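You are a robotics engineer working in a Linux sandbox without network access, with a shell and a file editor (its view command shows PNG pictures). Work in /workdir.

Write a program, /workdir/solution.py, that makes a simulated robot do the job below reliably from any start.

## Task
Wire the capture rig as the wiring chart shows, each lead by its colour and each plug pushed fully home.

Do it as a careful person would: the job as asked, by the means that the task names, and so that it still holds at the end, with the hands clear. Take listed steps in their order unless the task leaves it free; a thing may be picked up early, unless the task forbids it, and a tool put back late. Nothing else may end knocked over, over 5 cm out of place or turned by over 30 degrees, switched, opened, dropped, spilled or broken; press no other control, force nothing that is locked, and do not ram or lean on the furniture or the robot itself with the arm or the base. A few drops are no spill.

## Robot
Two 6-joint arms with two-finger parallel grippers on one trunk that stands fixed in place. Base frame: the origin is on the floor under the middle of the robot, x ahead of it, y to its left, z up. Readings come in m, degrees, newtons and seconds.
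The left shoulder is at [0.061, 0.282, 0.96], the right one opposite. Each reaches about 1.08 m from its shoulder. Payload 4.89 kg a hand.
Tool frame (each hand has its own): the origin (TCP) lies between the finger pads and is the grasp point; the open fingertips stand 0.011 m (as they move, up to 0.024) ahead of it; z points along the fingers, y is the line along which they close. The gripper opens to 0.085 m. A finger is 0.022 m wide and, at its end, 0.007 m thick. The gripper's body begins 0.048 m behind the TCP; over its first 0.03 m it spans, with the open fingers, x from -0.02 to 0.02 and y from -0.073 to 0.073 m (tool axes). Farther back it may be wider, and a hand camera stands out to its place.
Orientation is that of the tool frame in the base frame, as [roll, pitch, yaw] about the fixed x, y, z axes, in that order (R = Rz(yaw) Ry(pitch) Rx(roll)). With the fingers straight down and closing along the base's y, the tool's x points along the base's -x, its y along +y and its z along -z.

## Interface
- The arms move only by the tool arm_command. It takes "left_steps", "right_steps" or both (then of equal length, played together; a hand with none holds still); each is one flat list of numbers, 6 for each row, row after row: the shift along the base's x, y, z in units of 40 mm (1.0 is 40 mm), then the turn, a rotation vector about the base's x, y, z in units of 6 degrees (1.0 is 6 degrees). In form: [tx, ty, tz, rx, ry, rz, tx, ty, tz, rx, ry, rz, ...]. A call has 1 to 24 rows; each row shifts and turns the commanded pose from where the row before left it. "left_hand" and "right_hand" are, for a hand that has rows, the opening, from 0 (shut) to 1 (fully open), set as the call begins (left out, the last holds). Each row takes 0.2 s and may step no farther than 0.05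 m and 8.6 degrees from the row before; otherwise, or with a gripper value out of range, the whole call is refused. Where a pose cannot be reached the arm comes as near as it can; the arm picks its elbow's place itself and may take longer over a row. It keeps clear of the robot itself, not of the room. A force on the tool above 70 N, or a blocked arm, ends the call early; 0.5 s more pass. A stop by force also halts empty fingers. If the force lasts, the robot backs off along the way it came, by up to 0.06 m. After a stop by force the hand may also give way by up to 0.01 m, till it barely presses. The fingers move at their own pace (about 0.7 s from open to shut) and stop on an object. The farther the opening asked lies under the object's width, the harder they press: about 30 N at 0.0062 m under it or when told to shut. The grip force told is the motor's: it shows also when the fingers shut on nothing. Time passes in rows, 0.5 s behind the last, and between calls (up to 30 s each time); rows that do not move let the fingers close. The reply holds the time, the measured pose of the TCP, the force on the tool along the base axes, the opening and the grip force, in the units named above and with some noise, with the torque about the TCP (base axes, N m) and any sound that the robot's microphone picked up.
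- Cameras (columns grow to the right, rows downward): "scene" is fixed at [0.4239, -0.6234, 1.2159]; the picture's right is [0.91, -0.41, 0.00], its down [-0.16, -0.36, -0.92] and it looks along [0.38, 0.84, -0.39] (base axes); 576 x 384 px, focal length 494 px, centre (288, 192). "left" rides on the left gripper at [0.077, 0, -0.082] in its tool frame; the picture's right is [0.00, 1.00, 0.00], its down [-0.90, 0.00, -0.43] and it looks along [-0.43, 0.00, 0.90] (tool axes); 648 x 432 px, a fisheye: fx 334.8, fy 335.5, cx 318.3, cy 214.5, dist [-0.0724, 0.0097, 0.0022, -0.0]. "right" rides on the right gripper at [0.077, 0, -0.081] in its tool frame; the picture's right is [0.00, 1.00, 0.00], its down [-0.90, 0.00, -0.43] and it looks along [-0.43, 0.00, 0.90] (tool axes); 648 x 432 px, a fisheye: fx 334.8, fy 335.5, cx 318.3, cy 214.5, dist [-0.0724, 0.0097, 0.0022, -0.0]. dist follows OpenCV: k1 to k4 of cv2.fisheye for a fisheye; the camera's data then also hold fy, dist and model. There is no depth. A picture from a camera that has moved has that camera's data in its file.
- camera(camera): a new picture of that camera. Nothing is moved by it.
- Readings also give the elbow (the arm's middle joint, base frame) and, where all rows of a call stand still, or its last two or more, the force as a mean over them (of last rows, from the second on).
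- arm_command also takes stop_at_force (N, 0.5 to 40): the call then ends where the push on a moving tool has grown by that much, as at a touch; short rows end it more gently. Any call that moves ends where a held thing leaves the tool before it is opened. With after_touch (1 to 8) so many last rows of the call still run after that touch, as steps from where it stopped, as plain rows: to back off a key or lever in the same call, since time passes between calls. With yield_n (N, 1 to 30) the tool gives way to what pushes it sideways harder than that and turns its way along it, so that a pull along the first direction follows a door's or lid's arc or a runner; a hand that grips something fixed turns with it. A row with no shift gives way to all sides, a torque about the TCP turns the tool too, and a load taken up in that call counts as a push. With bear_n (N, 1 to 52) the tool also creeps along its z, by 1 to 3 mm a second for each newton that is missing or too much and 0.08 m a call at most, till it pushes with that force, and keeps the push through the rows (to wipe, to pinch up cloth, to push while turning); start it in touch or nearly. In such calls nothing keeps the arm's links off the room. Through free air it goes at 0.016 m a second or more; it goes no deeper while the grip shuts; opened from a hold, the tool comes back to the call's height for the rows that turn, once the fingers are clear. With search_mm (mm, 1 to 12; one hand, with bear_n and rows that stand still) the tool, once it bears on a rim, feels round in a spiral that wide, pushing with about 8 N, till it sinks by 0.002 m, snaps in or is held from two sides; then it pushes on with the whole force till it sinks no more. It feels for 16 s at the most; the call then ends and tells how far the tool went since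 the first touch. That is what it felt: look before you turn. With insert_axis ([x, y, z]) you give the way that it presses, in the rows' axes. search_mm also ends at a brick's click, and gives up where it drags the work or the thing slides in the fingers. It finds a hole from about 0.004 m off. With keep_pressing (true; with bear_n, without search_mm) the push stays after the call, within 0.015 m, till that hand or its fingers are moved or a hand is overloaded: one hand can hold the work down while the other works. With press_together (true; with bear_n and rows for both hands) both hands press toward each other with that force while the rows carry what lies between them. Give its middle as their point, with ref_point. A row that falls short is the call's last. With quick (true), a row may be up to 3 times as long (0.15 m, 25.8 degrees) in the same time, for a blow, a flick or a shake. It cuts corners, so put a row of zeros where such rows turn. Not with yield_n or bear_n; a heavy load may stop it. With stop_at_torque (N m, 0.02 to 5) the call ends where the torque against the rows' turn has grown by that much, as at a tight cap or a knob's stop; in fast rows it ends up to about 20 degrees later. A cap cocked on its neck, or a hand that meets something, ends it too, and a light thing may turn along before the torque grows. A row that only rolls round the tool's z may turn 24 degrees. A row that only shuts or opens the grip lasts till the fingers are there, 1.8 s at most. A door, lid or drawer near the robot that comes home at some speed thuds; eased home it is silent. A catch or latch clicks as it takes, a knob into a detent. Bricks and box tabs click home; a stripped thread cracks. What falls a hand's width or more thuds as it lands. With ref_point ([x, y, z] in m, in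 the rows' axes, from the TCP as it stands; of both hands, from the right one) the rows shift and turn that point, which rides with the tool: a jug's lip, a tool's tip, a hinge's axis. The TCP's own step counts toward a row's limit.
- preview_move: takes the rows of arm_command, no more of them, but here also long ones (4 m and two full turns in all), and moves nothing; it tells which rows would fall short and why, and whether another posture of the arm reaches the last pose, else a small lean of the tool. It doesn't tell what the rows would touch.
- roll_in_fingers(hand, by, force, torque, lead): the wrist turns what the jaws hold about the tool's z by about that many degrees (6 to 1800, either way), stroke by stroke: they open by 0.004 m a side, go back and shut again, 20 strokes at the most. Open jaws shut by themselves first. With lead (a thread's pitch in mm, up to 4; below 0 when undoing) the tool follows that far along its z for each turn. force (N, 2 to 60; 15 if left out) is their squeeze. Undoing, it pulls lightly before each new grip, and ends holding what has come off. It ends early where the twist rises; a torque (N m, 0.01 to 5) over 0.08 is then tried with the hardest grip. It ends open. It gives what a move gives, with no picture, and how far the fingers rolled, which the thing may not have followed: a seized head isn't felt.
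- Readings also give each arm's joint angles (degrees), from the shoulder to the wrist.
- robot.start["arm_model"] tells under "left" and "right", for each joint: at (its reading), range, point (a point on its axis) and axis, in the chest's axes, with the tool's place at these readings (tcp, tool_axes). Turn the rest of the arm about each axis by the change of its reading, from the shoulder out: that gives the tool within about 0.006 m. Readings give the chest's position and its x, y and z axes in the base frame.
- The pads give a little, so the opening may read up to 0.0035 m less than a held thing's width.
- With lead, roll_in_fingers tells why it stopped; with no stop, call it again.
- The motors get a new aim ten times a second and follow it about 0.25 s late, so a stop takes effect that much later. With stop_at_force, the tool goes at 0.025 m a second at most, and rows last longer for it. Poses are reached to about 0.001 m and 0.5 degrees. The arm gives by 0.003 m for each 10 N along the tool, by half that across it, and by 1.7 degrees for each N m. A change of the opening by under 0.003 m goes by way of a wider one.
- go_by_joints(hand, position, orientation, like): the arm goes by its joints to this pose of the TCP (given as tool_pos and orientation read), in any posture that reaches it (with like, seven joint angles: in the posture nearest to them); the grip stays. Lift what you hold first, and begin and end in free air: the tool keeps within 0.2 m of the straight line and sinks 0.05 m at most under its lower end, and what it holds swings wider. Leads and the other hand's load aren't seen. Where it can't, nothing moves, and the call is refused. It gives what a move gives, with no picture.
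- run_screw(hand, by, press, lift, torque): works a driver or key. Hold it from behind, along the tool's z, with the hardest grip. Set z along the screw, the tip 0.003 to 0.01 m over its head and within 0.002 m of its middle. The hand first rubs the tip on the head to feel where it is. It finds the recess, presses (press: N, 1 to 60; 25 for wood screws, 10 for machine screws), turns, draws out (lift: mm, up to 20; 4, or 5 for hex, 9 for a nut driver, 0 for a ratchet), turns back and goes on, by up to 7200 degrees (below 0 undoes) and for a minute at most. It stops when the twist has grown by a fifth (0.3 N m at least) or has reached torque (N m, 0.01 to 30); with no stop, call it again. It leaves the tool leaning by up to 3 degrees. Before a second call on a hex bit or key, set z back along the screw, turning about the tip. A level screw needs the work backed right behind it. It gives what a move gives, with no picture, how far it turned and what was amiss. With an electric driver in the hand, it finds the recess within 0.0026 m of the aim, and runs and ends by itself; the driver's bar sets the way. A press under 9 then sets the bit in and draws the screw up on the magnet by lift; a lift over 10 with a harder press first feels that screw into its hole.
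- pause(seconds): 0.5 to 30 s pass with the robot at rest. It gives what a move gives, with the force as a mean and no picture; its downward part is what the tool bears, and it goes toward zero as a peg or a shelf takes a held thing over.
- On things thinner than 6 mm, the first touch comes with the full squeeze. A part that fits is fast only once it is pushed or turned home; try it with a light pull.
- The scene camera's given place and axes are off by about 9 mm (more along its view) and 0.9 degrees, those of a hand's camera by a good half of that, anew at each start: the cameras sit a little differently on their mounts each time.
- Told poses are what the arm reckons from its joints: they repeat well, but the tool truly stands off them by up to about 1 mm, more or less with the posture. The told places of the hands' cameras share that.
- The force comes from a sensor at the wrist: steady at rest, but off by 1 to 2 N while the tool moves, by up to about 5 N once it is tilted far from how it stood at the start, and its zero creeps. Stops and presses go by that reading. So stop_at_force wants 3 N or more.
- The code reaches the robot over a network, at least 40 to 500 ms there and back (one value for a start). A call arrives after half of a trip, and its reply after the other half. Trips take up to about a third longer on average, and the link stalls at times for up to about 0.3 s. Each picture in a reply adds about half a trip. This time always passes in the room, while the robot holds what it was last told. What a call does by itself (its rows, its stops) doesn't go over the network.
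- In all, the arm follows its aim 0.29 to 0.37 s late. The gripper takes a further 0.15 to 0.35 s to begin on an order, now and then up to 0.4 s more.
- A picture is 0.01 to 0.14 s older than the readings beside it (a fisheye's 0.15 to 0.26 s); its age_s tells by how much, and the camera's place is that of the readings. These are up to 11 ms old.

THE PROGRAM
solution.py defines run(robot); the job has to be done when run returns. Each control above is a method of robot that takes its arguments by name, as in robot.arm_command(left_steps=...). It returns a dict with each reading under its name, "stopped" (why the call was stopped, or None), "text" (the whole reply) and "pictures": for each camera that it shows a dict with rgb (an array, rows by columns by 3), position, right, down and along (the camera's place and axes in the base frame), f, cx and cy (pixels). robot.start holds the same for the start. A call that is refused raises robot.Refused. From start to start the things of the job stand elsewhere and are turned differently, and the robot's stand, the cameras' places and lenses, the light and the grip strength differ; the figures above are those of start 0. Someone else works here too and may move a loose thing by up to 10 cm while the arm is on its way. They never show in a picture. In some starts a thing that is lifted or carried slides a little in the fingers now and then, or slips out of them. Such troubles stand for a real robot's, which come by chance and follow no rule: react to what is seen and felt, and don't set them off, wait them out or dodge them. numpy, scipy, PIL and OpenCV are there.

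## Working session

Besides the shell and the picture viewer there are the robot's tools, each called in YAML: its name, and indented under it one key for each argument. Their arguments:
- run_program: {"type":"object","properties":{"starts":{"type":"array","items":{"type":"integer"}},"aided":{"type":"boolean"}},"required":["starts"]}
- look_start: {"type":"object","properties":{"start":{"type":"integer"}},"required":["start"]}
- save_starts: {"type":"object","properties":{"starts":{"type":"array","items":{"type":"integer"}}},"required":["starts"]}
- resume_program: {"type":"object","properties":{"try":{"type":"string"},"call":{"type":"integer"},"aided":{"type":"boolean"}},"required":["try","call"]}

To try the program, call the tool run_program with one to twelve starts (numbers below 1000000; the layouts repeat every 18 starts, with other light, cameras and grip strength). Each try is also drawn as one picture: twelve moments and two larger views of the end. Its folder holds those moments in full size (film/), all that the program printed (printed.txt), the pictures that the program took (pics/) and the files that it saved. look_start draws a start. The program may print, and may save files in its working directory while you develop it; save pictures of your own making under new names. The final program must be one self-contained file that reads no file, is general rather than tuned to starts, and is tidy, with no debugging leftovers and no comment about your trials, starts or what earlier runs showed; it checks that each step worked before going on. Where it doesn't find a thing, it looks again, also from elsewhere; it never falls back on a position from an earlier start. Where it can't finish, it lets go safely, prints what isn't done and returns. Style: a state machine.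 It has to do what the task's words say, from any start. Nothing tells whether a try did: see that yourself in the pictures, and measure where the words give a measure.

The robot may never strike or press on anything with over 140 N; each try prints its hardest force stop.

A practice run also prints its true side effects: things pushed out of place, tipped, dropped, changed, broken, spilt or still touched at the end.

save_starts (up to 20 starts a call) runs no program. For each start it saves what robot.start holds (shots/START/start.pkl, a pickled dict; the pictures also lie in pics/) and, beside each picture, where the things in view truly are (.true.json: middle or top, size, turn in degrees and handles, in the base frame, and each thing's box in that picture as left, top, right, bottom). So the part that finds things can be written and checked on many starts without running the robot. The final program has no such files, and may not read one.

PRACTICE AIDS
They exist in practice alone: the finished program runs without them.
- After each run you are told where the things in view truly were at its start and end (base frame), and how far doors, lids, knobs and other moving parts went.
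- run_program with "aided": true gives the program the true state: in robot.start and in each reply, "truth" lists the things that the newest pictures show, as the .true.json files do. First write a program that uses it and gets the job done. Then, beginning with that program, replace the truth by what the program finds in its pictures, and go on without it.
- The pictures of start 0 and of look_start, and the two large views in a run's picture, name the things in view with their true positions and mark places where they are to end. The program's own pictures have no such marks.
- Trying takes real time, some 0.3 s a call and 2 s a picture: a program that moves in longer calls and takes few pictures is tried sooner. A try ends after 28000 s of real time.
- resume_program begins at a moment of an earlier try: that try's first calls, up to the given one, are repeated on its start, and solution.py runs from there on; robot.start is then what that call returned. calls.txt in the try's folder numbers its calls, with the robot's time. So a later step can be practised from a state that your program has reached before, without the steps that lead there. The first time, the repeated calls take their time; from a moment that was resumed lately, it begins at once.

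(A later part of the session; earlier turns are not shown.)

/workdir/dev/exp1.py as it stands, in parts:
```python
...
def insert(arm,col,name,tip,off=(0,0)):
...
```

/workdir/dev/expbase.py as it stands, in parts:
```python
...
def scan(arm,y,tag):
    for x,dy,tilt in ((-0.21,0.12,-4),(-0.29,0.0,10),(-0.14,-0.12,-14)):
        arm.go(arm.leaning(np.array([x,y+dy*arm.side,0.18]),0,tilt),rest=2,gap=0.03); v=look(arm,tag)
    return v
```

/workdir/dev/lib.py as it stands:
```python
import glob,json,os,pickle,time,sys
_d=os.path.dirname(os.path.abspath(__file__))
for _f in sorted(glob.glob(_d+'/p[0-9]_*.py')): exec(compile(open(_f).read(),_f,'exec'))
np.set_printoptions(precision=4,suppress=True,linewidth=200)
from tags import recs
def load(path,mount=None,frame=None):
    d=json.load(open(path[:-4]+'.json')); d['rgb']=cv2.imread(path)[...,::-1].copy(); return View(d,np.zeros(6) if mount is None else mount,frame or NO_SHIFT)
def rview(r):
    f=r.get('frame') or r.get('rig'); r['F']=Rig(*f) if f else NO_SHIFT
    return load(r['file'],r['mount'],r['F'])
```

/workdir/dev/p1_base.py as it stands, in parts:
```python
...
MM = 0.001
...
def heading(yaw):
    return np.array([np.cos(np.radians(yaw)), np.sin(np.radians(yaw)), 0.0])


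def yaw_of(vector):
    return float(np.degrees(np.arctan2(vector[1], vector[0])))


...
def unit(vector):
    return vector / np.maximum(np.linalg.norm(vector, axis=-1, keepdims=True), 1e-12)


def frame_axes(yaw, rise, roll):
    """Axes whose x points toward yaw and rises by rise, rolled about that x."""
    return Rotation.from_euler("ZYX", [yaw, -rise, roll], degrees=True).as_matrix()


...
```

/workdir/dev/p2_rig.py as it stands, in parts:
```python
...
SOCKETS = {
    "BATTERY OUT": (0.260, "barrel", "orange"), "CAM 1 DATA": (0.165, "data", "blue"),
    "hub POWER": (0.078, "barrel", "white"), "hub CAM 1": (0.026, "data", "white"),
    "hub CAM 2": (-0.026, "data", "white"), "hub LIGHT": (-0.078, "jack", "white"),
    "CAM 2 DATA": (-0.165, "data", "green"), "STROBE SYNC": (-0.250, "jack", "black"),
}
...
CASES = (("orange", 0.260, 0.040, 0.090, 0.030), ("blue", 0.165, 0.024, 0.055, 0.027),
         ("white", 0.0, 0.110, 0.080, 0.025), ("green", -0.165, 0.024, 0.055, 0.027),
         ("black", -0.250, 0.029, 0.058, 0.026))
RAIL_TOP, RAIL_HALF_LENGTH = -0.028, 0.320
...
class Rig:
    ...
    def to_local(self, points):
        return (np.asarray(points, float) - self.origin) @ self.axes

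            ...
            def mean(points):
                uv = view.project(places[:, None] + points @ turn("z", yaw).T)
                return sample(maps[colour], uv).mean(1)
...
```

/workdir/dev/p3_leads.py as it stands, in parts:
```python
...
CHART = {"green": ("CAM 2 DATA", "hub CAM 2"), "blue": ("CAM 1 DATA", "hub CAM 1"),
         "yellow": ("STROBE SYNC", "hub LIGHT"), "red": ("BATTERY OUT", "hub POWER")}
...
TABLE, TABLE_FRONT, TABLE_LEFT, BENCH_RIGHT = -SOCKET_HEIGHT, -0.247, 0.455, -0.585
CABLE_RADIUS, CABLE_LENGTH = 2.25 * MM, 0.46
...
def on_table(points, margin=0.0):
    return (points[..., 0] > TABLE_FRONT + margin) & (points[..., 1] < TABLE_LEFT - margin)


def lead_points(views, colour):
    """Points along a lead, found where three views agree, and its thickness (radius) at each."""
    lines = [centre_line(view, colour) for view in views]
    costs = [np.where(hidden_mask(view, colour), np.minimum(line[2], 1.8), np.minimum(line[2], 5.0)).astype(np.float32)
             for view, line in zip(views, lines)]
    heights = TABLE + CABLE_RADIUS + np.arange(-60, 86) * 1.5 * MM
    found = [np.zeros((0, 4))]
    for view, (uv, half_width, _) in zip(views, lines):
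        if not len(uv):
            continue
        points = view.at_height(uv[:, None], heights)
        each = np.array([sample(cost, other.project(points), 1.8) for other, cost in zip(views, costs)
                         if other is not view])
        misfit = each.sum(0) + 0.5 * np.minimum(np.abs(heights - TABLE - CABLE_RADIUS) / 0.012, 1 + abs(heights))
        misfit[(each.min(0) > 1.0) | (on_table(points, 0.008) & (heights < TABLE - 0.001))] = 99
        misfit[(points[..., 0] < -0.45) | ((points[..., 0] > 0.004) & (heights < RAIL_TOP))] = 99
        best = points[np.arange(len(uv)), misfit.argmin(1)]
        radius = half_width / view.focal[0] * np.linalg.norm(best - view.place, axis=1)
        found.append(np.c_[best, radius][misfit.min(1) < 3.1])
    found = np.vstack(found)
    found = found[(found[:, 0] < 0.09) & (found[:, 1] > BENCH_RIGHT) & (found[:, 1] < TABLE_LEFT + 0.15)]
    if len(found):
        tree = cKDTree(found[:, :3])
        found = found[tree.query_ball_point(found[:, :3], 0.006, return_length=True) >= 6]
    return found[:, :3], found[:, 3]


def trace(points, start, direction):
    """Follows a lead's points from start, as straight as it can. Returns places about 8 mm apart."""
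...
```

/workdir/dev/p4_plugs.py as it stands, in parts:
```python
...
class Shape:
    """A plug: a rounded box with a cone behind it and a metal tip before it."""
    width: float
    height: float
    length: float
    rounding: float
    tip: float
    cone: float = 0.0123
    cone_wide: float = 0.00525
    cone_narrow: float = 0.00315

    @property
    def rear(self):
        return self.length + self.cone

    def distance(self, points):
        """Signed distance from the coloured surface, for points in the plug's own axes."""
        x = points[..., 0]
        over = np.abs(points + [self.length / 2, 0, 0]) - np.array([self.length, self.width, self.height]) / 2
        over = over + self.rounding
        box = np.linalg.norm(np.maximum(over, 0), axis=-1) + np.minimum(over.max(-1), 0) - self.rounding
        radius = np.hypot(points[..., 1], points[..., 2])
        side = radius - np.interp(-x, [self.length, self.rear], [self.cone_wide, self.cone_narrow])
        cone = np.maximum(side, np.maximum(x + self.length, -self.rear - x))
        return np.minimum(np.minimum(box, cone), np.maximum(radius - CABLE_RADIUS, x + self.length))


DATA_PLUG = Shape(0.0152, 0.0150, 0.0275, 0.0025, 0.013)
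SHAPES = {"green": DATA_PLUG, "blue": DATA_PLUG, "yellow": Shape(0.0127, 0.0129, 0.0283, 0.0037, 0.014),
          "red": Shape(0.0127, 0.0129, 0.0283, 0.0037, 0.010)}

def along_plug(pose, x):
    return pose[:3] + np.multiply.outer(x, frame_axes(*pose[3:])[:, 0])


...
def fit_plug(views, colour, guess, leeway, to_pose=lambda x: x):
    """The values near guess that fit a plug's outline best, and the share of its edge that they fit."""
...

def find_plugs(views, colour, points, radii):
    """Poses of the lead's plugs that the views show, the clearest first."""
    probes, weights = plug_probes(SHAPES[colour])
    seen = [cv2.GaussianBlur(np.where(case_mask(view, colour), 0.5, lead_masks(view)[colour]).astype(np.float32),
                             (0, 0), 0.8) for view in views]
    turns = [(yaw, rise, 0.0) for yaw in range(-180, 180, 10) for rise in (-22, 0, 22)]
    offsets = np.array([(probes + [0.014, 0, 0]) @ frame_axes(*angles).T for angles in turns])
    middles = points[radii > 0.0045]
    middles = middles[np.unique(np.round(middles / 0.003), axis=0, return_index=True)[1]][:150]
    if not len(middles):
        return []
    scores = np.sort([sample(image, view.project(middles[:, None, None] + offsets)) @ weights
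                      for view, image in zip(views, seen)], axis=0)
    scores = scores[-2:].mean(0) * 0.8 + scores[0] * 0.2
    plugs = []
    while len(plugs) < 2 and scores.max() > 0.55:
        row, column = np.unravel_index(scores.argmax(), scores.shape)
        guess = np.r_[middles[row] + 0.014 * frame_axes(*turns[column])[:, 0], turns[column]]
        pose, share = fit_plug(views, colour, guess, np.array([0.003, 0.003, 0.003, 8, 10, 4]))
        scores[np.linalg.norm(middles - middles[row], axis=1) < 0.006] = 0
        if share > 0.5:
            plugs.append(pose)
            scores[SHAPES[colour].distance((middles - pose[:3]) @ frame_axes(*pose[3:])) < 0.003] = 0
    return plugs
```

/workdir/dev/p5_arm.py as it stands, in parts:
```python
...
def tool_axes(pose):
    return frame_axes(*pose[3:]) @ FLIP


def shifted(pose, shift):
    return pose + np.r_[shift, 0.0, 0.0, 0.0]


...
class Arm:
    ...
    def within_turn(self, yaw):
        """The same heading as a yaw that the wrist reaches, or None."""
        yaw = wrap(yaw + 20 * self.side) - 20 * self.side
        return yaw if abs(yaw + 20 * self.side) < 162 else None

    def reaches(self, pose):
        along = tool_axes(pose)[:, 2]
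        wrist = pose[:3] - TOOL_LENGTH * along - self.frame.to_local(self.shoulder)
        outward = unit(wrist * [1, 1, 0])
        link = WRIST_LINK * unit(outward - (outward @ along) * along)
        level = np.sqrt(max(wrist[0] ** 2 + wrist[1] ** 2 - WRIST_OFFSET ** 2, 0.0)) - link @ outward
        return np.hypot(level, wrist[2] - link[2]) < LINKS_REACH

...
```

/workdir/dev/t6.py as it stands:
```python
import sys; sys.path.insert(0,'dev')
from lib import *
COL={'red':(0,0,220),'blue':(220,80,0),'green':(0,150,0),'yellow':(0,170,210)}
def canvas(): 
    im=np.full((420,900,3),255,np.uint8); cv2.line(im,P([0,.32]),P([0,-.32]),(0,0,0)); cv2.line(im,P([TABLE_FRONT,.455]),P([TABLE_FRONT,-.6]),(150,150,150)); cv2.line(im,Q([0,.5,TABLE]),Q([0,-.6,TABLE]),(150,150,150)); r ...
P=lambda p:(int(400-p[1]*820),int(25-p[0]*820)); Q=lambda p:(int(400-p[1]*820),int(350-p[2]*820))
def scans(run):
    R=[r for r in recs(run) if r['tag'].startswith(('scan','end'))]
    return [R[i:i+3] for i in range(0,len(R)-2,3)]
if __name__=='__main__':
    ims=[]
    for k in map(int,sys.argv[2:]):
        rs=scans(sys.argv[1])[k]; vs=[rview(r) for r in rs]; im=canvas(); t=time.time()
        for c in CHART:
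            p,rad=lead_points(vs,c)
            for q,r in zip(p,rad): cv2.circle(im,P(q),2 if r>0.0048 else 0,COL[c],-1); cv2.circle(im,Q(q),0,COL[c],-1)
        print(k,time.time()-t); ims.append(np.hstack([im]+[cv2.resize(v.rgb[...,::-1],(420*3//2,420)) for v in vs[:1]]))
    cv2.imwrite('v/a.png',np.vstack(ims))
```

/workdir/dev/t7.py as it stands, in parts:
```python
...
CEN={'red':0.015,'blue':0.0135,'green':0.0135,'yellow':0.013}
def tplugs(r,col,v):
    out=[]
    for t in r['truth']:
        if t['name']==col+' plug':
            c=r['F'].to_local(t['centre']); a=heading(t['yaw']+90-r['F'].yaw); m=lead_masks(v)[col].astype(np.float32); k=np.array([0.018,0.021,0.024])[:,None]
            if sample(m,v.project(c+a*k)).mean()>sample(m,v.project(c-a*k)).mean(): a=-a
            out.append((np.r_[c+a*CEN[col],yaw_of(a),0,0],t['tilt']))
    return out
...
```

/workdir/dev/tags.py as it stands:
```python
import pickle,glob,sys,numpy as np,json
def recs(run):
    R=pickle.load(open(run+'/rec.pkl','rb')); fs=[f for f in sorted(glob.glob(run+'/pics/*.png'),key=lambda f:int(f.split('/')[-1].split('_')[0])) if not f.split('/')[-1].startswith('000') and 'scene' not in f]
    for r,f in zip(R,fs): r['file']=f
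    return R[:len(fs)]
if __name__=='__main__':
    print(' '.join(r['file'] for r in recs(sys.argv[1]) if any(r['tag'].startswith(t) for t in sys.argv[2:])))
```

```bash
cd /workdir; cat > dev/p6_grasps.py <<'E'


# ---------------------------------------------------------------------------------------------
# Where the fingers fit
# ---------------------------------------------------------------------------------------------

FINGERTIP = 0.0238
CABLE_GAP, PLUG_SLACK, RELEASE_GAP = 0.016, 0.013, 0.028
GRIP_BEHIND, GRIP_DEPTH, GRIP_TILT = 0.017, 0.0195, 10.0
# The gripper by height over its tips: half size along the jaws, across them, share of the gap in that.
GRIPPER_HEIGHTS = np.array([0, 12, 36, 44, 50, 57, 75, 100, 110]) * MM
GRIPPER_ALONG = np.array([11, 11, 12, 20, 20, 20, 20, 22, 45]) * MM
GRIPPER_ACROSS = np.array([7, 10, 15, 20, 26, 32, 49, 60, 60]) * MM
GRIPPER_SPREAD = np.array([1, 1, 1, 1, 1, 1, 0.5, 0.25, 0.25])
CAMERA_HEIGHT, CAMERA_REACH = 0.070, 0.115


def fixed_obstacles():
    """Points on the rig and along the table's front edge, each with a radius."""
    boxes = [(0.0, middle - half, RAIL_TOP, depth, middle + half, top) for _, middle, half, depth, top in CASES]
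    boxes += [(0.003, -RAIL_HALF_LENGTH, TABLE, 0.06, RAIL_HALF_LENGTH, RAIL_TOP),
              (0.020, -0.300, 0.030, 0.06, -0.200, 0.120),
              (TABLE_FRONT, BENCH_RIGHT, TABLE - 0.03, TABLE_FRONT + 0.008, TABLE_LEFT, TABLE - 0.009)]
    grids = [np.meshgrid(*[np.linspace(low, high, int((high - low) / 0.008) + 2)
                           for low, high in zip(box[:3], box[3:])]) for box in boxes]
    points = np.vstack([np.reshape(grid, (3, -1)).T for grid in grids])
    return np.c_[points, np.full(len(points), 0.002)]


FIXED_OBSTACLES = fixed_obstacles()


def room_for(pose, gap, obstacles):
    """The least distance between the gripper and obstacles (points with radii)."""
    obstacles = obstacles[np.linalg.norm(obstacles[:, :2] - pose[:2], axis=1) < 0.16]
    x, y, z = ((obstacles[:, :3] - pose[:3]) @ tool_axes(pose)).T
    height = FINGERTIP - z + obstacles[:, 3]
    along = np.where((x > 0) & (height > CAMERA_HEIGHT), CAMERA_REACH, np.interp(height, GRIPPER_HEIGHTS, GRIPPER_ALONG))
    across = np.interp(height, GRIPPER_HEIGHTS, GRIPPER_ACROSS + GRIPPER_SPREAD * gap / 2)
    beside = np.maximum(np.abs(x) - along, np.abs(y) - across) - obstacles[:, 3]
    return float(np.maximum(beside, -height).min(initial=0.05))


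@dataclass
class Scan:
    """Three views of a stretch of the table, and each lead's points (with radii) in them."""
    arm: Arm
    middle: float
    views: list
    leads: dict = field(default_factory=dict)

    def obstacles(self, colour, held):
        """All that is in the way, leaving out the points of one lead that held picks."""
        own = self.leads[colour]
        return np.vstack([FIXED_OBSTACLES, own[~held(own[:, :3])]]
                         + [points for other, points in self.leads.items() if other != colour])


def seated_pose(socket):
    return np.array([0.0, SOCKETS[socket][0], 0.0, 0.0, 0.0, 0.0])


def at_socket(plug, socket):
    return np.linalg.norm((plug - seated_pose(socket))[:3] * [0.4, 1, 1]) < 0.008


def laid_to_rest(colour, plug):
    """A plug's pose put right by what is known of the table, if it is seen to lie on it."""
    shape, plug = SHAPES[colour], plug.copy()
    rise = plug[4] if abs(plug[4]) > 4 else 0.0
    resting = TABLE + shape.lying + max(np.sin(np.radians(rise)) * shape.length, 0.0)
    if abs(plug[2] - resting) < 0.0035:
        plug[2], plug[4] = resting, rise
    return plug


def plug_grip(arm, plug):
    """The pose in which an arm takes a plug by its body, or None."""
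    yaw, tilt = arm.within_turn(plug[3]), np.clip(GRIP_TILT + plug[4], -5, 20)
    if yaw is None or not -3 < tilt - plug[4] < 21:
        return None
    pose = np.r_[along_plug(plug, -GRIP_BEHIND), yaw, tilt, 0.0]
    pose = shifted(pose, -GRIP_DEPTH * tool_axes(pose)[:, 2])
    if on_table(pose, -0.025):
        tips = FINGERTIP * np.cos(np.radians(tilt)) + 0.011 * np.sin(np.radians(abs(tilt)))
        pose[2] = max(pose[2], TABLE + tips + 0.001)
    return pose if arm.reaches(pose) else None


def plug_room(scan, colour, plug):
    """How much room the gripper has at a plug; far below zero if it can't take it at all."""
    pose, shape = plug_grip(scan.arm, plug), SHAPES[colour]
    if pose is None or plug[2] < TABLE:
        return -1.0

    def held(points):
        local = (points - plug[:3]) @ frame_axes(*plug[3:])
        return (shape.distance(local) < 0.004) & (local[:, 0] > -shape.rear - 0.02)

    return room_for(pose, shape.width + PLUG_SLACK, scan.obstacles(colour, held))


def arc_lengths(path):
    return np.r_[0.0, np.cumsum(np.linalg.norm(np.diff(path, axis=0), axis=1))]


def cable_path(points, colour, loose_plugs, socket):
    """The cable as a row of places from a loose end on, and the length from that end to each."""
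    def from_plug(plug):
        return trace(points, along_plug(plug, -SHAPES[colour].rear), -frame_axes(*plug[3:])[:, 0])

    paths = [(path, arc_lengths(path)) for path in map(from_plug, loose_plugs)]
    paths = sorted(paths, key=lambda path: -path[1][-1])
    if paths and paths[0][1][-1] > (0.12 if socket else CABLE_LENGTH / 2 + 0.03):
        return paths[0]
    if socket:
        path = from_plug(seated_pose(socket))
        return path[::-1], CABLE_LENGTH - arc_lengths(path)[::-1]
    paths = []
    for seed in points[::len(points) // 6 + 1]:
        near = points[np.linalg.norm(points - seed, axis=1) < 0.012]
        tangent = np.linalg.svd(near - near.mean(0))[2][0]
        paths.append(np.vstack([trace(points, seed, tangent)[:0:-1], trace(points, seed, -tangent)]))
    path = max(paths, key=lambda path: arc_lengths(path)[-1] * (arc_lengths(path)[-1] < CABLE_LENGTH + 0.12))
    return path, arc_lengths(path) + (CABLE_LENGTH - arc_lengths(path)[-1]) / 2


@dataclass
class Hold:
    """A grip on a cable: the places in the jaws, where its loose plugs lie, how it hangs and is laid."""
    pose: np.ndarray
    stretch: np.ndarray
    ends: np.ndarray
    hanging: float
    lay_yaw: float


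def cable_hold(scan, colour, path, lengths, socket, crosswise, avoid):
    """The best grip for lifting a lead: its middle, or near the loose plug if the other is in. Or None."""
    best, best_score = None, -np.inf
    for index in range(1, len(path) - 1):
        place, length, tangent = path[index], lengths[index], unit(path[index - 1] - path[index + 1])
        amiss = abs(length - (0.09 if crosswise else 0.035)) / 0.06 if socket else abs(length - CABLE_LENGTH / 2) / 0.02
        if abs(tangent[2]) > 0.75 or length < 0.012 or (socket and length > CABLE_LENGTH / 2):
            continue
        lowest = TABLE + FINGERTIP - 0.002 if on_table(place, -0.024) else -np.inf
        if place[2] < lowest - FINGERTIP + 0.002:
            continue
        stretch = path[max(index - 3, 0):index + 4]
        dense = cKDTree(np.linspace(stretch[:-1], stretch[1:], 4).reshape(-1, 3))
        obstacles = scan.obstacles(colour, lambda points: dense.query(points)[0] < 0.0045)
        ends = path[0] if socket else (path[0] + path[-1]) / 2
        for flip in (0, 180) if crosswise or not socket else (0,):
            yaw = scan.arm.within_turn(yaw_of(tangent) + flip)
            if yaw is None:
                continue
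            pose = np.r_[place[:2], max(place[2] + 0.014, lowest), yaw, 0.0, 0.0]
            lay_yaw = -90.0 * np.copysign(1, np.cross(heading(yaw), path.mean(0) - place)[2])
            lay_yaw = 0.0 if socket and not crosswise else lay_yaw
            room = room_for(pose, CABLE_GAP, obstacles)
            score = min(room, 0.005) / 0.002 - amiss - abs(lay_yaw - yaw) / 400 - abs(yaw) / 600
            score -= 3 * sum(np.linalg.norm(place[:2] - tried[:2]) < 0.015 for tried in avoid)
            if room > -0.002 and score > best_score and scan.arm.reaches(pose):
                hanging = length if socket else max(length, CABLE_LENGTH - length)
                best, best_score = Hold(pose, stretch, ends, min(hanging, 0.30), lay_yaw), score
    return best
E
python3 - <<'E'
s=open('/workdir/dev/p4_plugs.py').read()
s=s.replace("    tip: float\n","    tip: float\n    lying: float\n").replace("0.0025, 0.013)","0.0025, 0.013, 0.007)").replace("0.0037, 0.014)","0.0037, 0.014, 0.006)").replace("0.0037, 0.010)","0.0037, 0.010, 0.006)")
s=s.replace('a metal tip before it."""','a metal tip before it. lying: its axis over a table."""')
s=s.replace("def find_plugs(views, colour, points, radii):","def find_plugs(views, colour, points):").replace("middles = points[radii > 0.0045]","middles = points[points[:, 3] > 0.0045, :3]")
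open('/workdir/dev/p4_plugs.py','w').write(s)
s=open('/workdir/dev/p3_leads.py').read()
s=s.replace("return found[:, :3], found[:, 3]","return found").replace('and its thickness (radius) at each."""','each with the lead\'s radius there."""')
open('/workdir/dev/p3_leads.py','w').write(s)
E
cat > dev/t11.py <<'E'
import sys; sys.path.insert(0,'dev')
from lib import *
from t6 import scans
from t7 import CEN,tplugs
# trace lengths
for run in ('runs/007_start2','runs/008_start3'):
  for k in (0,1,2,3,4,9):
    rs=scans(run)[k]; vs=[rview(r) for r in rs]; out=[]
    for c in CHART:
        p=lead_points(vs,c); ps=find_plugs(vs,c,p)
        if len(ps)==2:
            for a,b in (ps,ps[::-1]):
                path=trace(p[:,:3],along_plug(a,-SHAPES[c].rear),-frame_axes(*a[3:])[:,0]); d=np.linalg.norm(path-along_plug(b,-SHAPES[c].rear),axis=1); i=d.argmin()
                out.append(f'{c[0]} {arc_lengths(path)[i]:.3f}({d[i]*1e3:.0f})')
    print(k,out)
# pre-only fit
for run in ('007_start2','008_start3','005_start0','005_start3','005_start9'):
    R=recs('runs/'+run); o=[]
    for i,r in enumerate(R):
        if r['tag'].startswith('pre'):
            col=r['tag'].split()[1]; v=rview(r); tool=R[i+1].get('pose'); tool=tool[:3] if tool is not None else r['F'].to_local(R[i+1]['tool'][0])
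            g,tilt=min(tplugs(r,col,v),key=lambda p:np.linalg.norm(p[0][:3]-tool))
            if tilt!=90: continue
            g2=g+[0.002,-0.002,0,2,0,0]; g2[2]=TABLE+SHAPES[col].lying
            x,sh=fit_plug([v],col,g2,np.array([0.004,0.004,0.0003,6,5,3])); e=(x-g)[:3]@frame_axes(*g[3:])*1e3
            o.append(f'{col[0]}{e[0]:.1f},{e[1]:.1f},y{x[3]-g[3]:.0f},p{x[4]:.0f},{sh:.2f}')
    print(run,' '.join(o))
E
python3 dev/t11.py
```

```text
0 ['b 0.435(2)', 'b 0.434(3)', 'r 0.437(3)', 'r 0.000(51)']
1 ['b 0.442(3)', 'b 0.443(3)', 'r 0.437(2)', 'r 0.435(1)']
2 ['g 0.440(1)', 'g 0.438(3)', 'y 0.032(126)', 'y 0.000(132)', 'r 0.436(3)', 'r 0.438(2)']
3 ['r 0.442(4)', 'r 0.438(1)']
4 ['b 0.435(3)', 'b 0.438(1)', 'y 0.437(1)', 'y 0.437(1)']
9 ['b 0.464(17)', 'b 0.000(95)', 'y 0.442(4)', 'y 0.445(1)', 'r 0.442(3)', 'r 0.443(4)']
0 ['g 0.016(48)', 'g 0.000(50)', 'b 0.439(3)', 'b 0.443(1)', 'y 0.436(4)', 'y 0.443(4)', 'r 0.446(4)', 'r 0.441(1)']
1 ['g 0.017(48)', 'g 0.000(50)', 'b 0.437(4)', 'b 0.442(2)', 'y 0.440(1)', 'y 0.438(2)', 'r 0.445(2)', 'r 0.444(2)']
2 ['r 0.441(2)', 'r 0.442(4)']
3 ['g 0.015(50)', 'g 0.441(2)', 'y 0.000(134)', 'y 0.000(134)', 'r 0.443(4)', 'r 0.437(2)']
4 ['b 0.436(2)', 'b 0.439(1)', 'y 0.442(3)', 'y 0.440(1)']
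9 ['b 0.434(3)', 'b 0.434(4)', 'r 0.441(2)', 'r 0.436(2)']
007_start2 g0.4,-0.3,y0,p2,0.97 g0.6,-0.6,y-0,p6,0.99 y0.0,1.0,y0,p1,1.00 y0.4,0.2,y-0,p-1,0.98 b0.3,-1.3,y0,p0,1.00 r0.9,-0.9,y0,p-3,1.00
008_start3 g-0.8,0.9,y-0,p-6,1.00 y-0.6,0.2,y0,p-1,1.00 y0.6,0.4,y-0,p-2,1.00 b0.1,0.1,y-0,p-3,0.99 b0.7,-0.8,y-0,p-0,0.98 r0.8,-0.1,y1,p0,0.93 r0.0,-0.4,y-1,p-1,1.00
005_start0 y0.1,0.9,y-0,p-2,1.00 g-0.4,0.4,y0,p2,0.98 g-0.9,-0.1,y-0,p-1,1.00 b-0.8,0.4,y-0,p-1,1.00 b-1.6,0.2,y0,p-2,1.00 r0.9,-0.2,y0,p-0,1.00
005_start3 y-1.1,1.1,y0,p-1,1.00 y-0.5,3.7,y12,p2,0.99 g0.4,2.1,y1,p-1,1.00 g0.3,1.8,y1,p-4,0.91 b-0.8,-0.1,y-0,p1,1.00 b0.3,-0.9,y1,p4,0.92 r1.8,-0.8,y0,p1,0.99 r1.5,-1.0,y0,p-1,1.00
005_start9 y1.0,-0.5,y-0,p-1,1.00 y0.8,0.0,y-1,p-2,1.00 g0.1,-0.4,y-0,p3,0.95 g-0.1,-0.8,y-0,p4,0.97 b0.5,0.8,y1,p2,0.99 b-0.5,0.5,y0,p-0,1.00 r-0.2,-0.5,y0,p-2,1.00 r0.9,-0.6,y0,p-2,1.00
```

```bash
cd /workdir/dev; wc -l *.py; cat p1_base.py; cat p2_rig.py
```

```text
   13 draw.py
   92 exp1.py
   32 exp2.py
   66 exp3.py
   37 expbase.py
   35 geo.py
   10 lib.py
   16 mont.py
   29 mv.py
   89 old_arm.py
  121 p1_base.py
  163 p2_rig.py
  117 p3_leads.py
  138 p4_plugs.py
  132 p5_arm.py
  166 p6_grasps.py
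   18 t1.py
   21 t10.py
   27 t11.py
   20 t2.py
   16 t3.py
   13 t4.py
   20 t5.py
   18 t6.py
   41 t7.py
   12 t8.py
   18 t9.py
    7 tags.py
   25 tri0.py
 1512 total
"""Wire the capture rig: four leads, eight plugs, as the wiring chart shows.

Each hand first calibrates its camera on the sockets of the rig. Then, plug by plug, the program
finds the plug, picks it up, measures how it lies in the fingers, pushes it into its socket till
it clicks and tries it with a light pull. At the end it looks at all sockets once more.
"""
from dataclasses import dataclass, field

import cv2
import numpy as np
from scipy import ndimage
from scipy.optimize import approx_fprime, least_squares
from scipy.spatial import cKDTree
from scipy.spatial.transform import Rotation

MM = 0.001
UP = np.array([0.0, 0.0, 1.0])
HANDS = ("left", "right")


def turn(axis, degrees):
    return Rotation.from_euler(axis, degrees, degrees=True).as_matrix()


def heading(yaw):
    return np.array([np.cos(np.radians(yaw)), np.sin(np.radians(yaw)), 0.0])


def yaw_of(vector):
    return float(np.degrees(np.arctan2(vector[1], vector[0])))


def wrap(degrees):
    return (degrees + 180.0) % 360.0 - 180.0


def unit(vector):
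    return vector / np.maximum(np.linalg.norm(vector, axis=-1, keepdims=True), 1e-12)


def frame_axes(yaw, rise, roll):
    """Axes whose x points toward yaw and rises by rise, rolled about that x."""
    return Rotation.from_euler("ZYX", [yaw, -rise, roll], degrees=True).as_matrix()


def frame_angles(axes):
    return Rotation.from_matrix(axes).as_euler("ZYX", degrees=True) * [1, -1, 1]


def sample(image, uv, border=0.0):
    """Bilinear values of an image at pixel places of any shape."""
    flat = np.asarray(uv, np.float32).reshape(-1, 2)
    padded = np.vstack([flat, np.zeros((-len(flat) % 256, 2), np.float32)]).reshape(-1, 256, 2)
    out = cv2.remap(image, padded, None, cv2.INTER_LINEAR, borderValue=(border,) * 4)
    return out.reshape((-1,) + image.shape[2:])[:len(flat)].reshape(uv.shape[:-1] + image.shape[2:])


# ---------------------------------------------------------------------------------------------
# Pictures
# ---------------------------------------------------------------------------------------------

class View:
    """A picture with its camera, placed in frame. mount corrects the told place and axes."""

    def __init__(self, data, mount, frame):
        self.rgb = np.asarray(data["rgb"])
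        self.told_place = frame.to_local(data["position"])
        left, _, right = np.linalg.svd(np.array([data["right"], data["down"], data["along"]], float).T)
        self.told_axes = frame.axes.T @ left @ right
        self.focal = np.array([data["f"], data.get("fy", data["f"])], float)
        self.centre = np.array([data["cx"], data["cy"]], float)
        self.dist = np.array(data["dist"], float) if data.get("model") == "fisheye" else None
        self.size = np.array(self.rgb.shape[1::-1])
        self.cache = {}
        self.set_mount(mount)

    def set_mount(self, mount):
        self.place = self.told_place + self.told_axes @ mount[:3]
        self.axes = self.told_axes @ Rotation.from_rotvec(mount[3:]).as_matrix()

    def stretch(self, angle):
        square, k = angle * angle, self.dist
        return 1 + square * (k[0] + square * (k[1] + square * (k[2] + square * k[3])))

    def project(self, points):
        local = (np.asarray(points, float) - self.place) @ self.axes
        if self.dist is None:
            return local[..., :2] / np.maximum(local[..., 2:], 1e-6) * self.focal + self.centre
        radius = np.hypot(local[..., 0], local[..., 1]) + 1e-12
        angle = np.minimum(np.arctan2(radius, local[..., 2]), 1.6)
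        return local[..., :2] * (angle * self.stretch(angle) / radius)[..., None] * self.focal + self.centre

    def rays(self, uv):
        flat = (np.asarray(uv, float) - self.centre) / self.focal
        if self.dist is None:
            return unit(np.concatenate([flat, np.ones_like(flat[..., :1])], -1)) @ self.axes.T
        radius = np.linalg.norm(flat, axis=-1, keepdims=True) + 1e-12
        angle = radius
        for _ in range(8):
            angle = radius / self.stretch(angle)
        return np.concatenate([flat / radius * np.sin(angle), np.cos(angle)], -1) @ self.axes.T

    def at_height(self, uv, z):
        rays = self.rays(uv)
        return self.place + rays * ((z - self.place[2]) / np.minimum(rays[..., 2], -1e-3))[..., None]

    def shows(self, uv, margin=4):
        inside = np.all((uv > margin) & (uv < self.size - 1 - margin), -1)
        return inside & (np.linalg.norm((uv - self.centre) / self.focal, axis=-1) < 0.97)

    def balanced(self):
        """The picture with its colour cast taken out, scaled so that the usual grey is 1."""
        if "balanced" not in self.cache:
            image = cv2.GaussianBlur(self.rgb.astype(np.float32), (0, 0), 0.6)
            pixels = image[::4, ::4].reshape(-1, 3)
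            high, low = pixels.max(1), pixels.min(1)
            grey = pixels[(high - low < 0.3 * high) & (high > 70) & (high < 245)]
            grey = grey if len(grey) > 50 else pixels
            grey = grey[grey.sum(1) >= np.percentile(grey.sum(1), 35)]
            self.cache["balanced"] = image / np.maximum(np.median(grey, 0), 1).astype(np.float32)
        return self.cache["balanced"]


# ---------------------------------------------------------------------------------------------
# The rig
# ---------------------------------------------------------------------------------------------

# Sockets: place along the rail from the hub's middle (to the left), shape, colour of the case.
SOCKETS = {
    "BATTERY OUT": (0.260, "barrel", "orange"), "CAM 1 DATA": (0.165, "data", "blue"),
    "hub POWER": (0.078, "barrel", "white"), "hub CAM 1": (0.026, "data", "white"),
    "hub CAM 2": (-0.026, "data", "white"), "hub LIGHT": (-0.078, "jack", "white"),
    "CAM 2 DATA": (-0.165, "data", "green"), "STROBE SYNC": (-0.250, "jack", "black"),
}
HUB_SOCKETS = [name for name in SOCKETS if name.startswith("hub")]
SOCKET_SIZE = {"barrel": (0.0066, 0.0066), "jack": (0.0048, 0.0048), "data": (0.0130, 0.0096)}
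SOCKET_HEIGHT = 0.050
NOMINAL_TABLE = 0.740
# Cases: colour, middle along the rail, half width, depth, top over the sockets' line.
CASES = (("orange", 0.260, 0.040, 0.090, 0.030), ("blue", 0.165, 0.024, 0.055, 0.027),
         ("white", 0.0, 0.110, 0.080, 0.025), ("green", -0.165, 0.024, 0.055, 0.027),
         ("black", -0.250, 0.029, 0.058, 0.026))
RAIL_TOP, RAIL_HALF_LENGTH = -0.028, 0.320
PATCH_STEP = 0.25 * MM


class Rig:
    """The rig's frame: origin amid the hub's sockets, x into the fronts, y along the rail."""

    def __init__(self, origin, yaw):
        self.origin, self.yaw, self.axes = np.array(origin, float), float(yaw), turn("z", yaw)

    def to_base(self, local):
        return self.origin + np.asarray(local, float) @ self.axes.T

    def to_local(self, points):
        return (np.asarray(points, float) - self.origin) @ self.axes

    def socket(self, name):
        return self.to_base([0.0, SOCKETS[name][0], 0.0])


NO_SHIFT = Rig([0.0, 0.0, 0.0], 0.0)


def case_maps(view):
    """For each case colour, how much each pixel looks like it (0 to 1)."""
    r, g, b = np.moveaxis(view.balanced(), -1, 0)
    high = np.maximum(np.maximum(r, g), b) + 0.05
    tint = (high - 0.05 - np.minimum(np.minimum(r, g), b)) / high
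    plain = np.clip(1.5 - tint / 0.2, 0, 1)
    return {"orange": np.clip((r - np.maximum(g, b)) / high / 0.25 - 0.5, 0, 1),
            "blue": np.clip((b - np.maximum(r, g)) / high / 0.15 - 0.5, 0, 1),
            "green": np.clip((g - np.maximum(r, b)) / high / 0.12 - 0.5, 0, 1),
            "white": plain * np.clip(high / 0.3 - 1.5, 0, 1),
            "black": np.clip(2.5 - high / 0.25, 0, 1)}


def find_rig(view):
    """A rough place of the rig from its row of coloured cases, and how well they match (0 to 1)."""
    maps = {name: cv2.GaussianBlur(image, (0, 0), 1.5) for name, image in case_maps(view).items()}
    probes = []
    for colour, middle, half, depth, top in CASES:
        across = middle + np.linspace(-half + 0.005, half - 0.005, 4)
        inside = [[0.0, y, z] for y in across for z in (-0.022, -0.010, top - 0.018)]
        inside += [[x, y, top] for y in across[[0, 3]] for x in (0.008, depth - 0.008)]
        outside = [[0.0, y, RAIL_TOP - 0.007] for y in across]
        probes.append((colour, np.array(inside), np.array(outside)))

    def match(places, yaw):
        total = 0.0
        for colour, inside, outside in probes:
            def mean(points):
                uv = view.project(places[:, None] + points @ turn("z", yaw).T)
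                return sample(maps[colour], uv).mean(1)
            total = total + mean(inside) - (0.0 if colour == "white" else 0.6 * mean(outside))
        return total / len(probes)

    best, centre, yaw = 0.0, np.array([0.86, 0.0, NOMINAL_TABLE + SOCKET_HEIGHT]), 0.0
    for span_x, span_y, step, span_yaw, step_yaw in ((0.16, 0.26, 0.01, 16, 4), (0.012, 0.012, 0.002, 3, 1)):
        grid = np.mgrid[-span_x:span_x + 1e-9:step, -span_y:span_y + 1e-9:step, 0:1].reshape(3, -1).T + centre
        yaws = yaw + np.arange(-span_yaw, span_yaw + 1e-9, step_yaw)
        scores = np.array([match(grid, one) for one in yaws])
        row, column = np.unravel_index(scores.argmax(), scores.shape)
        best, centre, yaw = float(scores[row, column]), grid[column], yaws[row]
    return Rig(centre, yaw), best


def socket_pattern(name):
    """What a socket looks like in socket_match's patch: high on the socket."""
    _, shape, case = SOCKETS[name]
    width, height = np.array(SOCKET_SIZE[shape]) + (0.0 if case == "white" else 1.2 * MM)
    half_y, half_z = (int(round((side / 2 + (0.0015 if shape == "data" else 0.003)) / PATCH_STEP))
                      for side in (width, height))
    z, y = np.mgrid[-half_z:half_z + 1, -half_y:half_y + 1] * PATCH_STEP
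    if shape == "data":
        depth = np.minimum(width / 2 - np.abs(y), height / 2 - np.abs(z))
    else:
        depth = width / 2 - np.hypot(y, z)
    if case == "black":
        return np.exp(-((depth - 0.3 * MM) / (0.6 * MM)) ** 2).astype(np.float32)
    return (0.5 + 0.5 * np.tanh(depth / (0.5 * MM))).astype(np.float32)


def socket_match(view, rig, name, reach):
    """How well a socket matches at each shift (up, left) within reach of its expected place."""
    pattern, case = socket_pattern(name), SOCKETS[name][2]
    half_z, half_y = np.array(pattern.shape) // 2 + int(round(reach / PATCH_STEP))
    z, y = np.mgrid[-half_z:half_z + 1, -half_y:half_y + 1] * PATCH_STEP
    uv = view.project(rig.to_base(np.stack([0 * y, y + SOCKETS[name][0], z], -1)))
    r, g, b = np.moveaxis(sample(view.balanced(), uv), -1, 0)
    patch = {"white": -(r + g + b), "black": r + g + b, "orange": b - r, "blue": r - b, "green": r - g}[case]
    return cv2.matchTemplate(np.ascontiguousarray(patch), pattern, cv2.TM_CCOEFF_NORMED)


def peak_shift(scores):
    """The best shift (left, up) in a map of socket_match, to a fraction of a step, and its score."""
    row, column = np.unravel_index(scores.argmax(), scores.shape)
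    if not (0 < row < scores.shape[0] - 1 and 0 < column < scores.shape[1] - 1):
        return np.zeros(2), 0.0

    def fraction(before, peak, after):
        return 0.5 * (before - after) / min(before - 2 * peak + after, -1e-9)

    place = np.array([column + fraction(*scores[row, column - 1:column + 2]),
                      row + fraction(*scores[row - 1:row + 2, column])])
    return (place - np.array(scores.shape[::-1]) // 2) * PATCH_STEP, float(scores[row, column])


def spot_sockets(view, rig, reach, names=tuple(SOCKETS)):
    """Pixel places of the sockets that the picture shows clearly."""
    def clear(name):
        uv = view.project(rig.socket(name))
        return view.shows(uv, 14) and np.linalg.norm(rig.socket(name) - view.place) < 0.45

    if reach > 0.003:
        row = [np.maximum(socket_match(view, rig, name, reach), 0) for name in HUB_SOCKETS if clear(name)]
        if len(row) < 2:
            return {}
        shift, _ = peak_shift(sum(ndimage.gaussian_filter(scores ** 2, 4) for scores in row))
        rig, reach = Rig(rig.to_base([0.0, *shift]), rig.yaw), 0.005
    found = {}
    for name in filter(clear, names):
        shift, score = peak_shift(socket_match(view, rig, name, reach))
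        if score > (0.6 if SOCKETS[name][2] == "black" else 0.75):
            found[name] = view.project(rig.socket(name) + rig.axes @ [0.0, *shift])
    return found


def calibrate(views, spots, rig, mount):
    """The camera's mount and the rig's place that fit the spotted sockets best, and the misfit (px)."""
    def misfits(x):
        trial, errors = Rig(x[6:9], x[9]), []
        for view, found in zip(views, spots):
            view.set_mount(x[:6])
            if found:
                places = view.project(np.array([trial.socket(name) for name in found]))
                errors.append((places - np.array(list(found.values()))).ravel() / 0.4)
        height = (x[8] - NOMINAL_TABLE - SOCKET_HEIGHT) / 0.003
        return np.concatenate(errors + [x[:3] / 0.006, x[3:6] / 0.012, [height, (x[9] - rig.yaw) / 3]])

    fit = least_squares(misfits, np.r_[mount, rig.origin, rig.yaw], loss="soft_l1", x_scale=[MM] * 9 + [0.1])
    errors = misfits(fit.x)[:-8] * 0.4
    return fit.x[:6], Rig(fit.x[6:9], fit.x[9]), float(np.sqrt(np.mean(np.minimum(errors ** 2, 9))))
```

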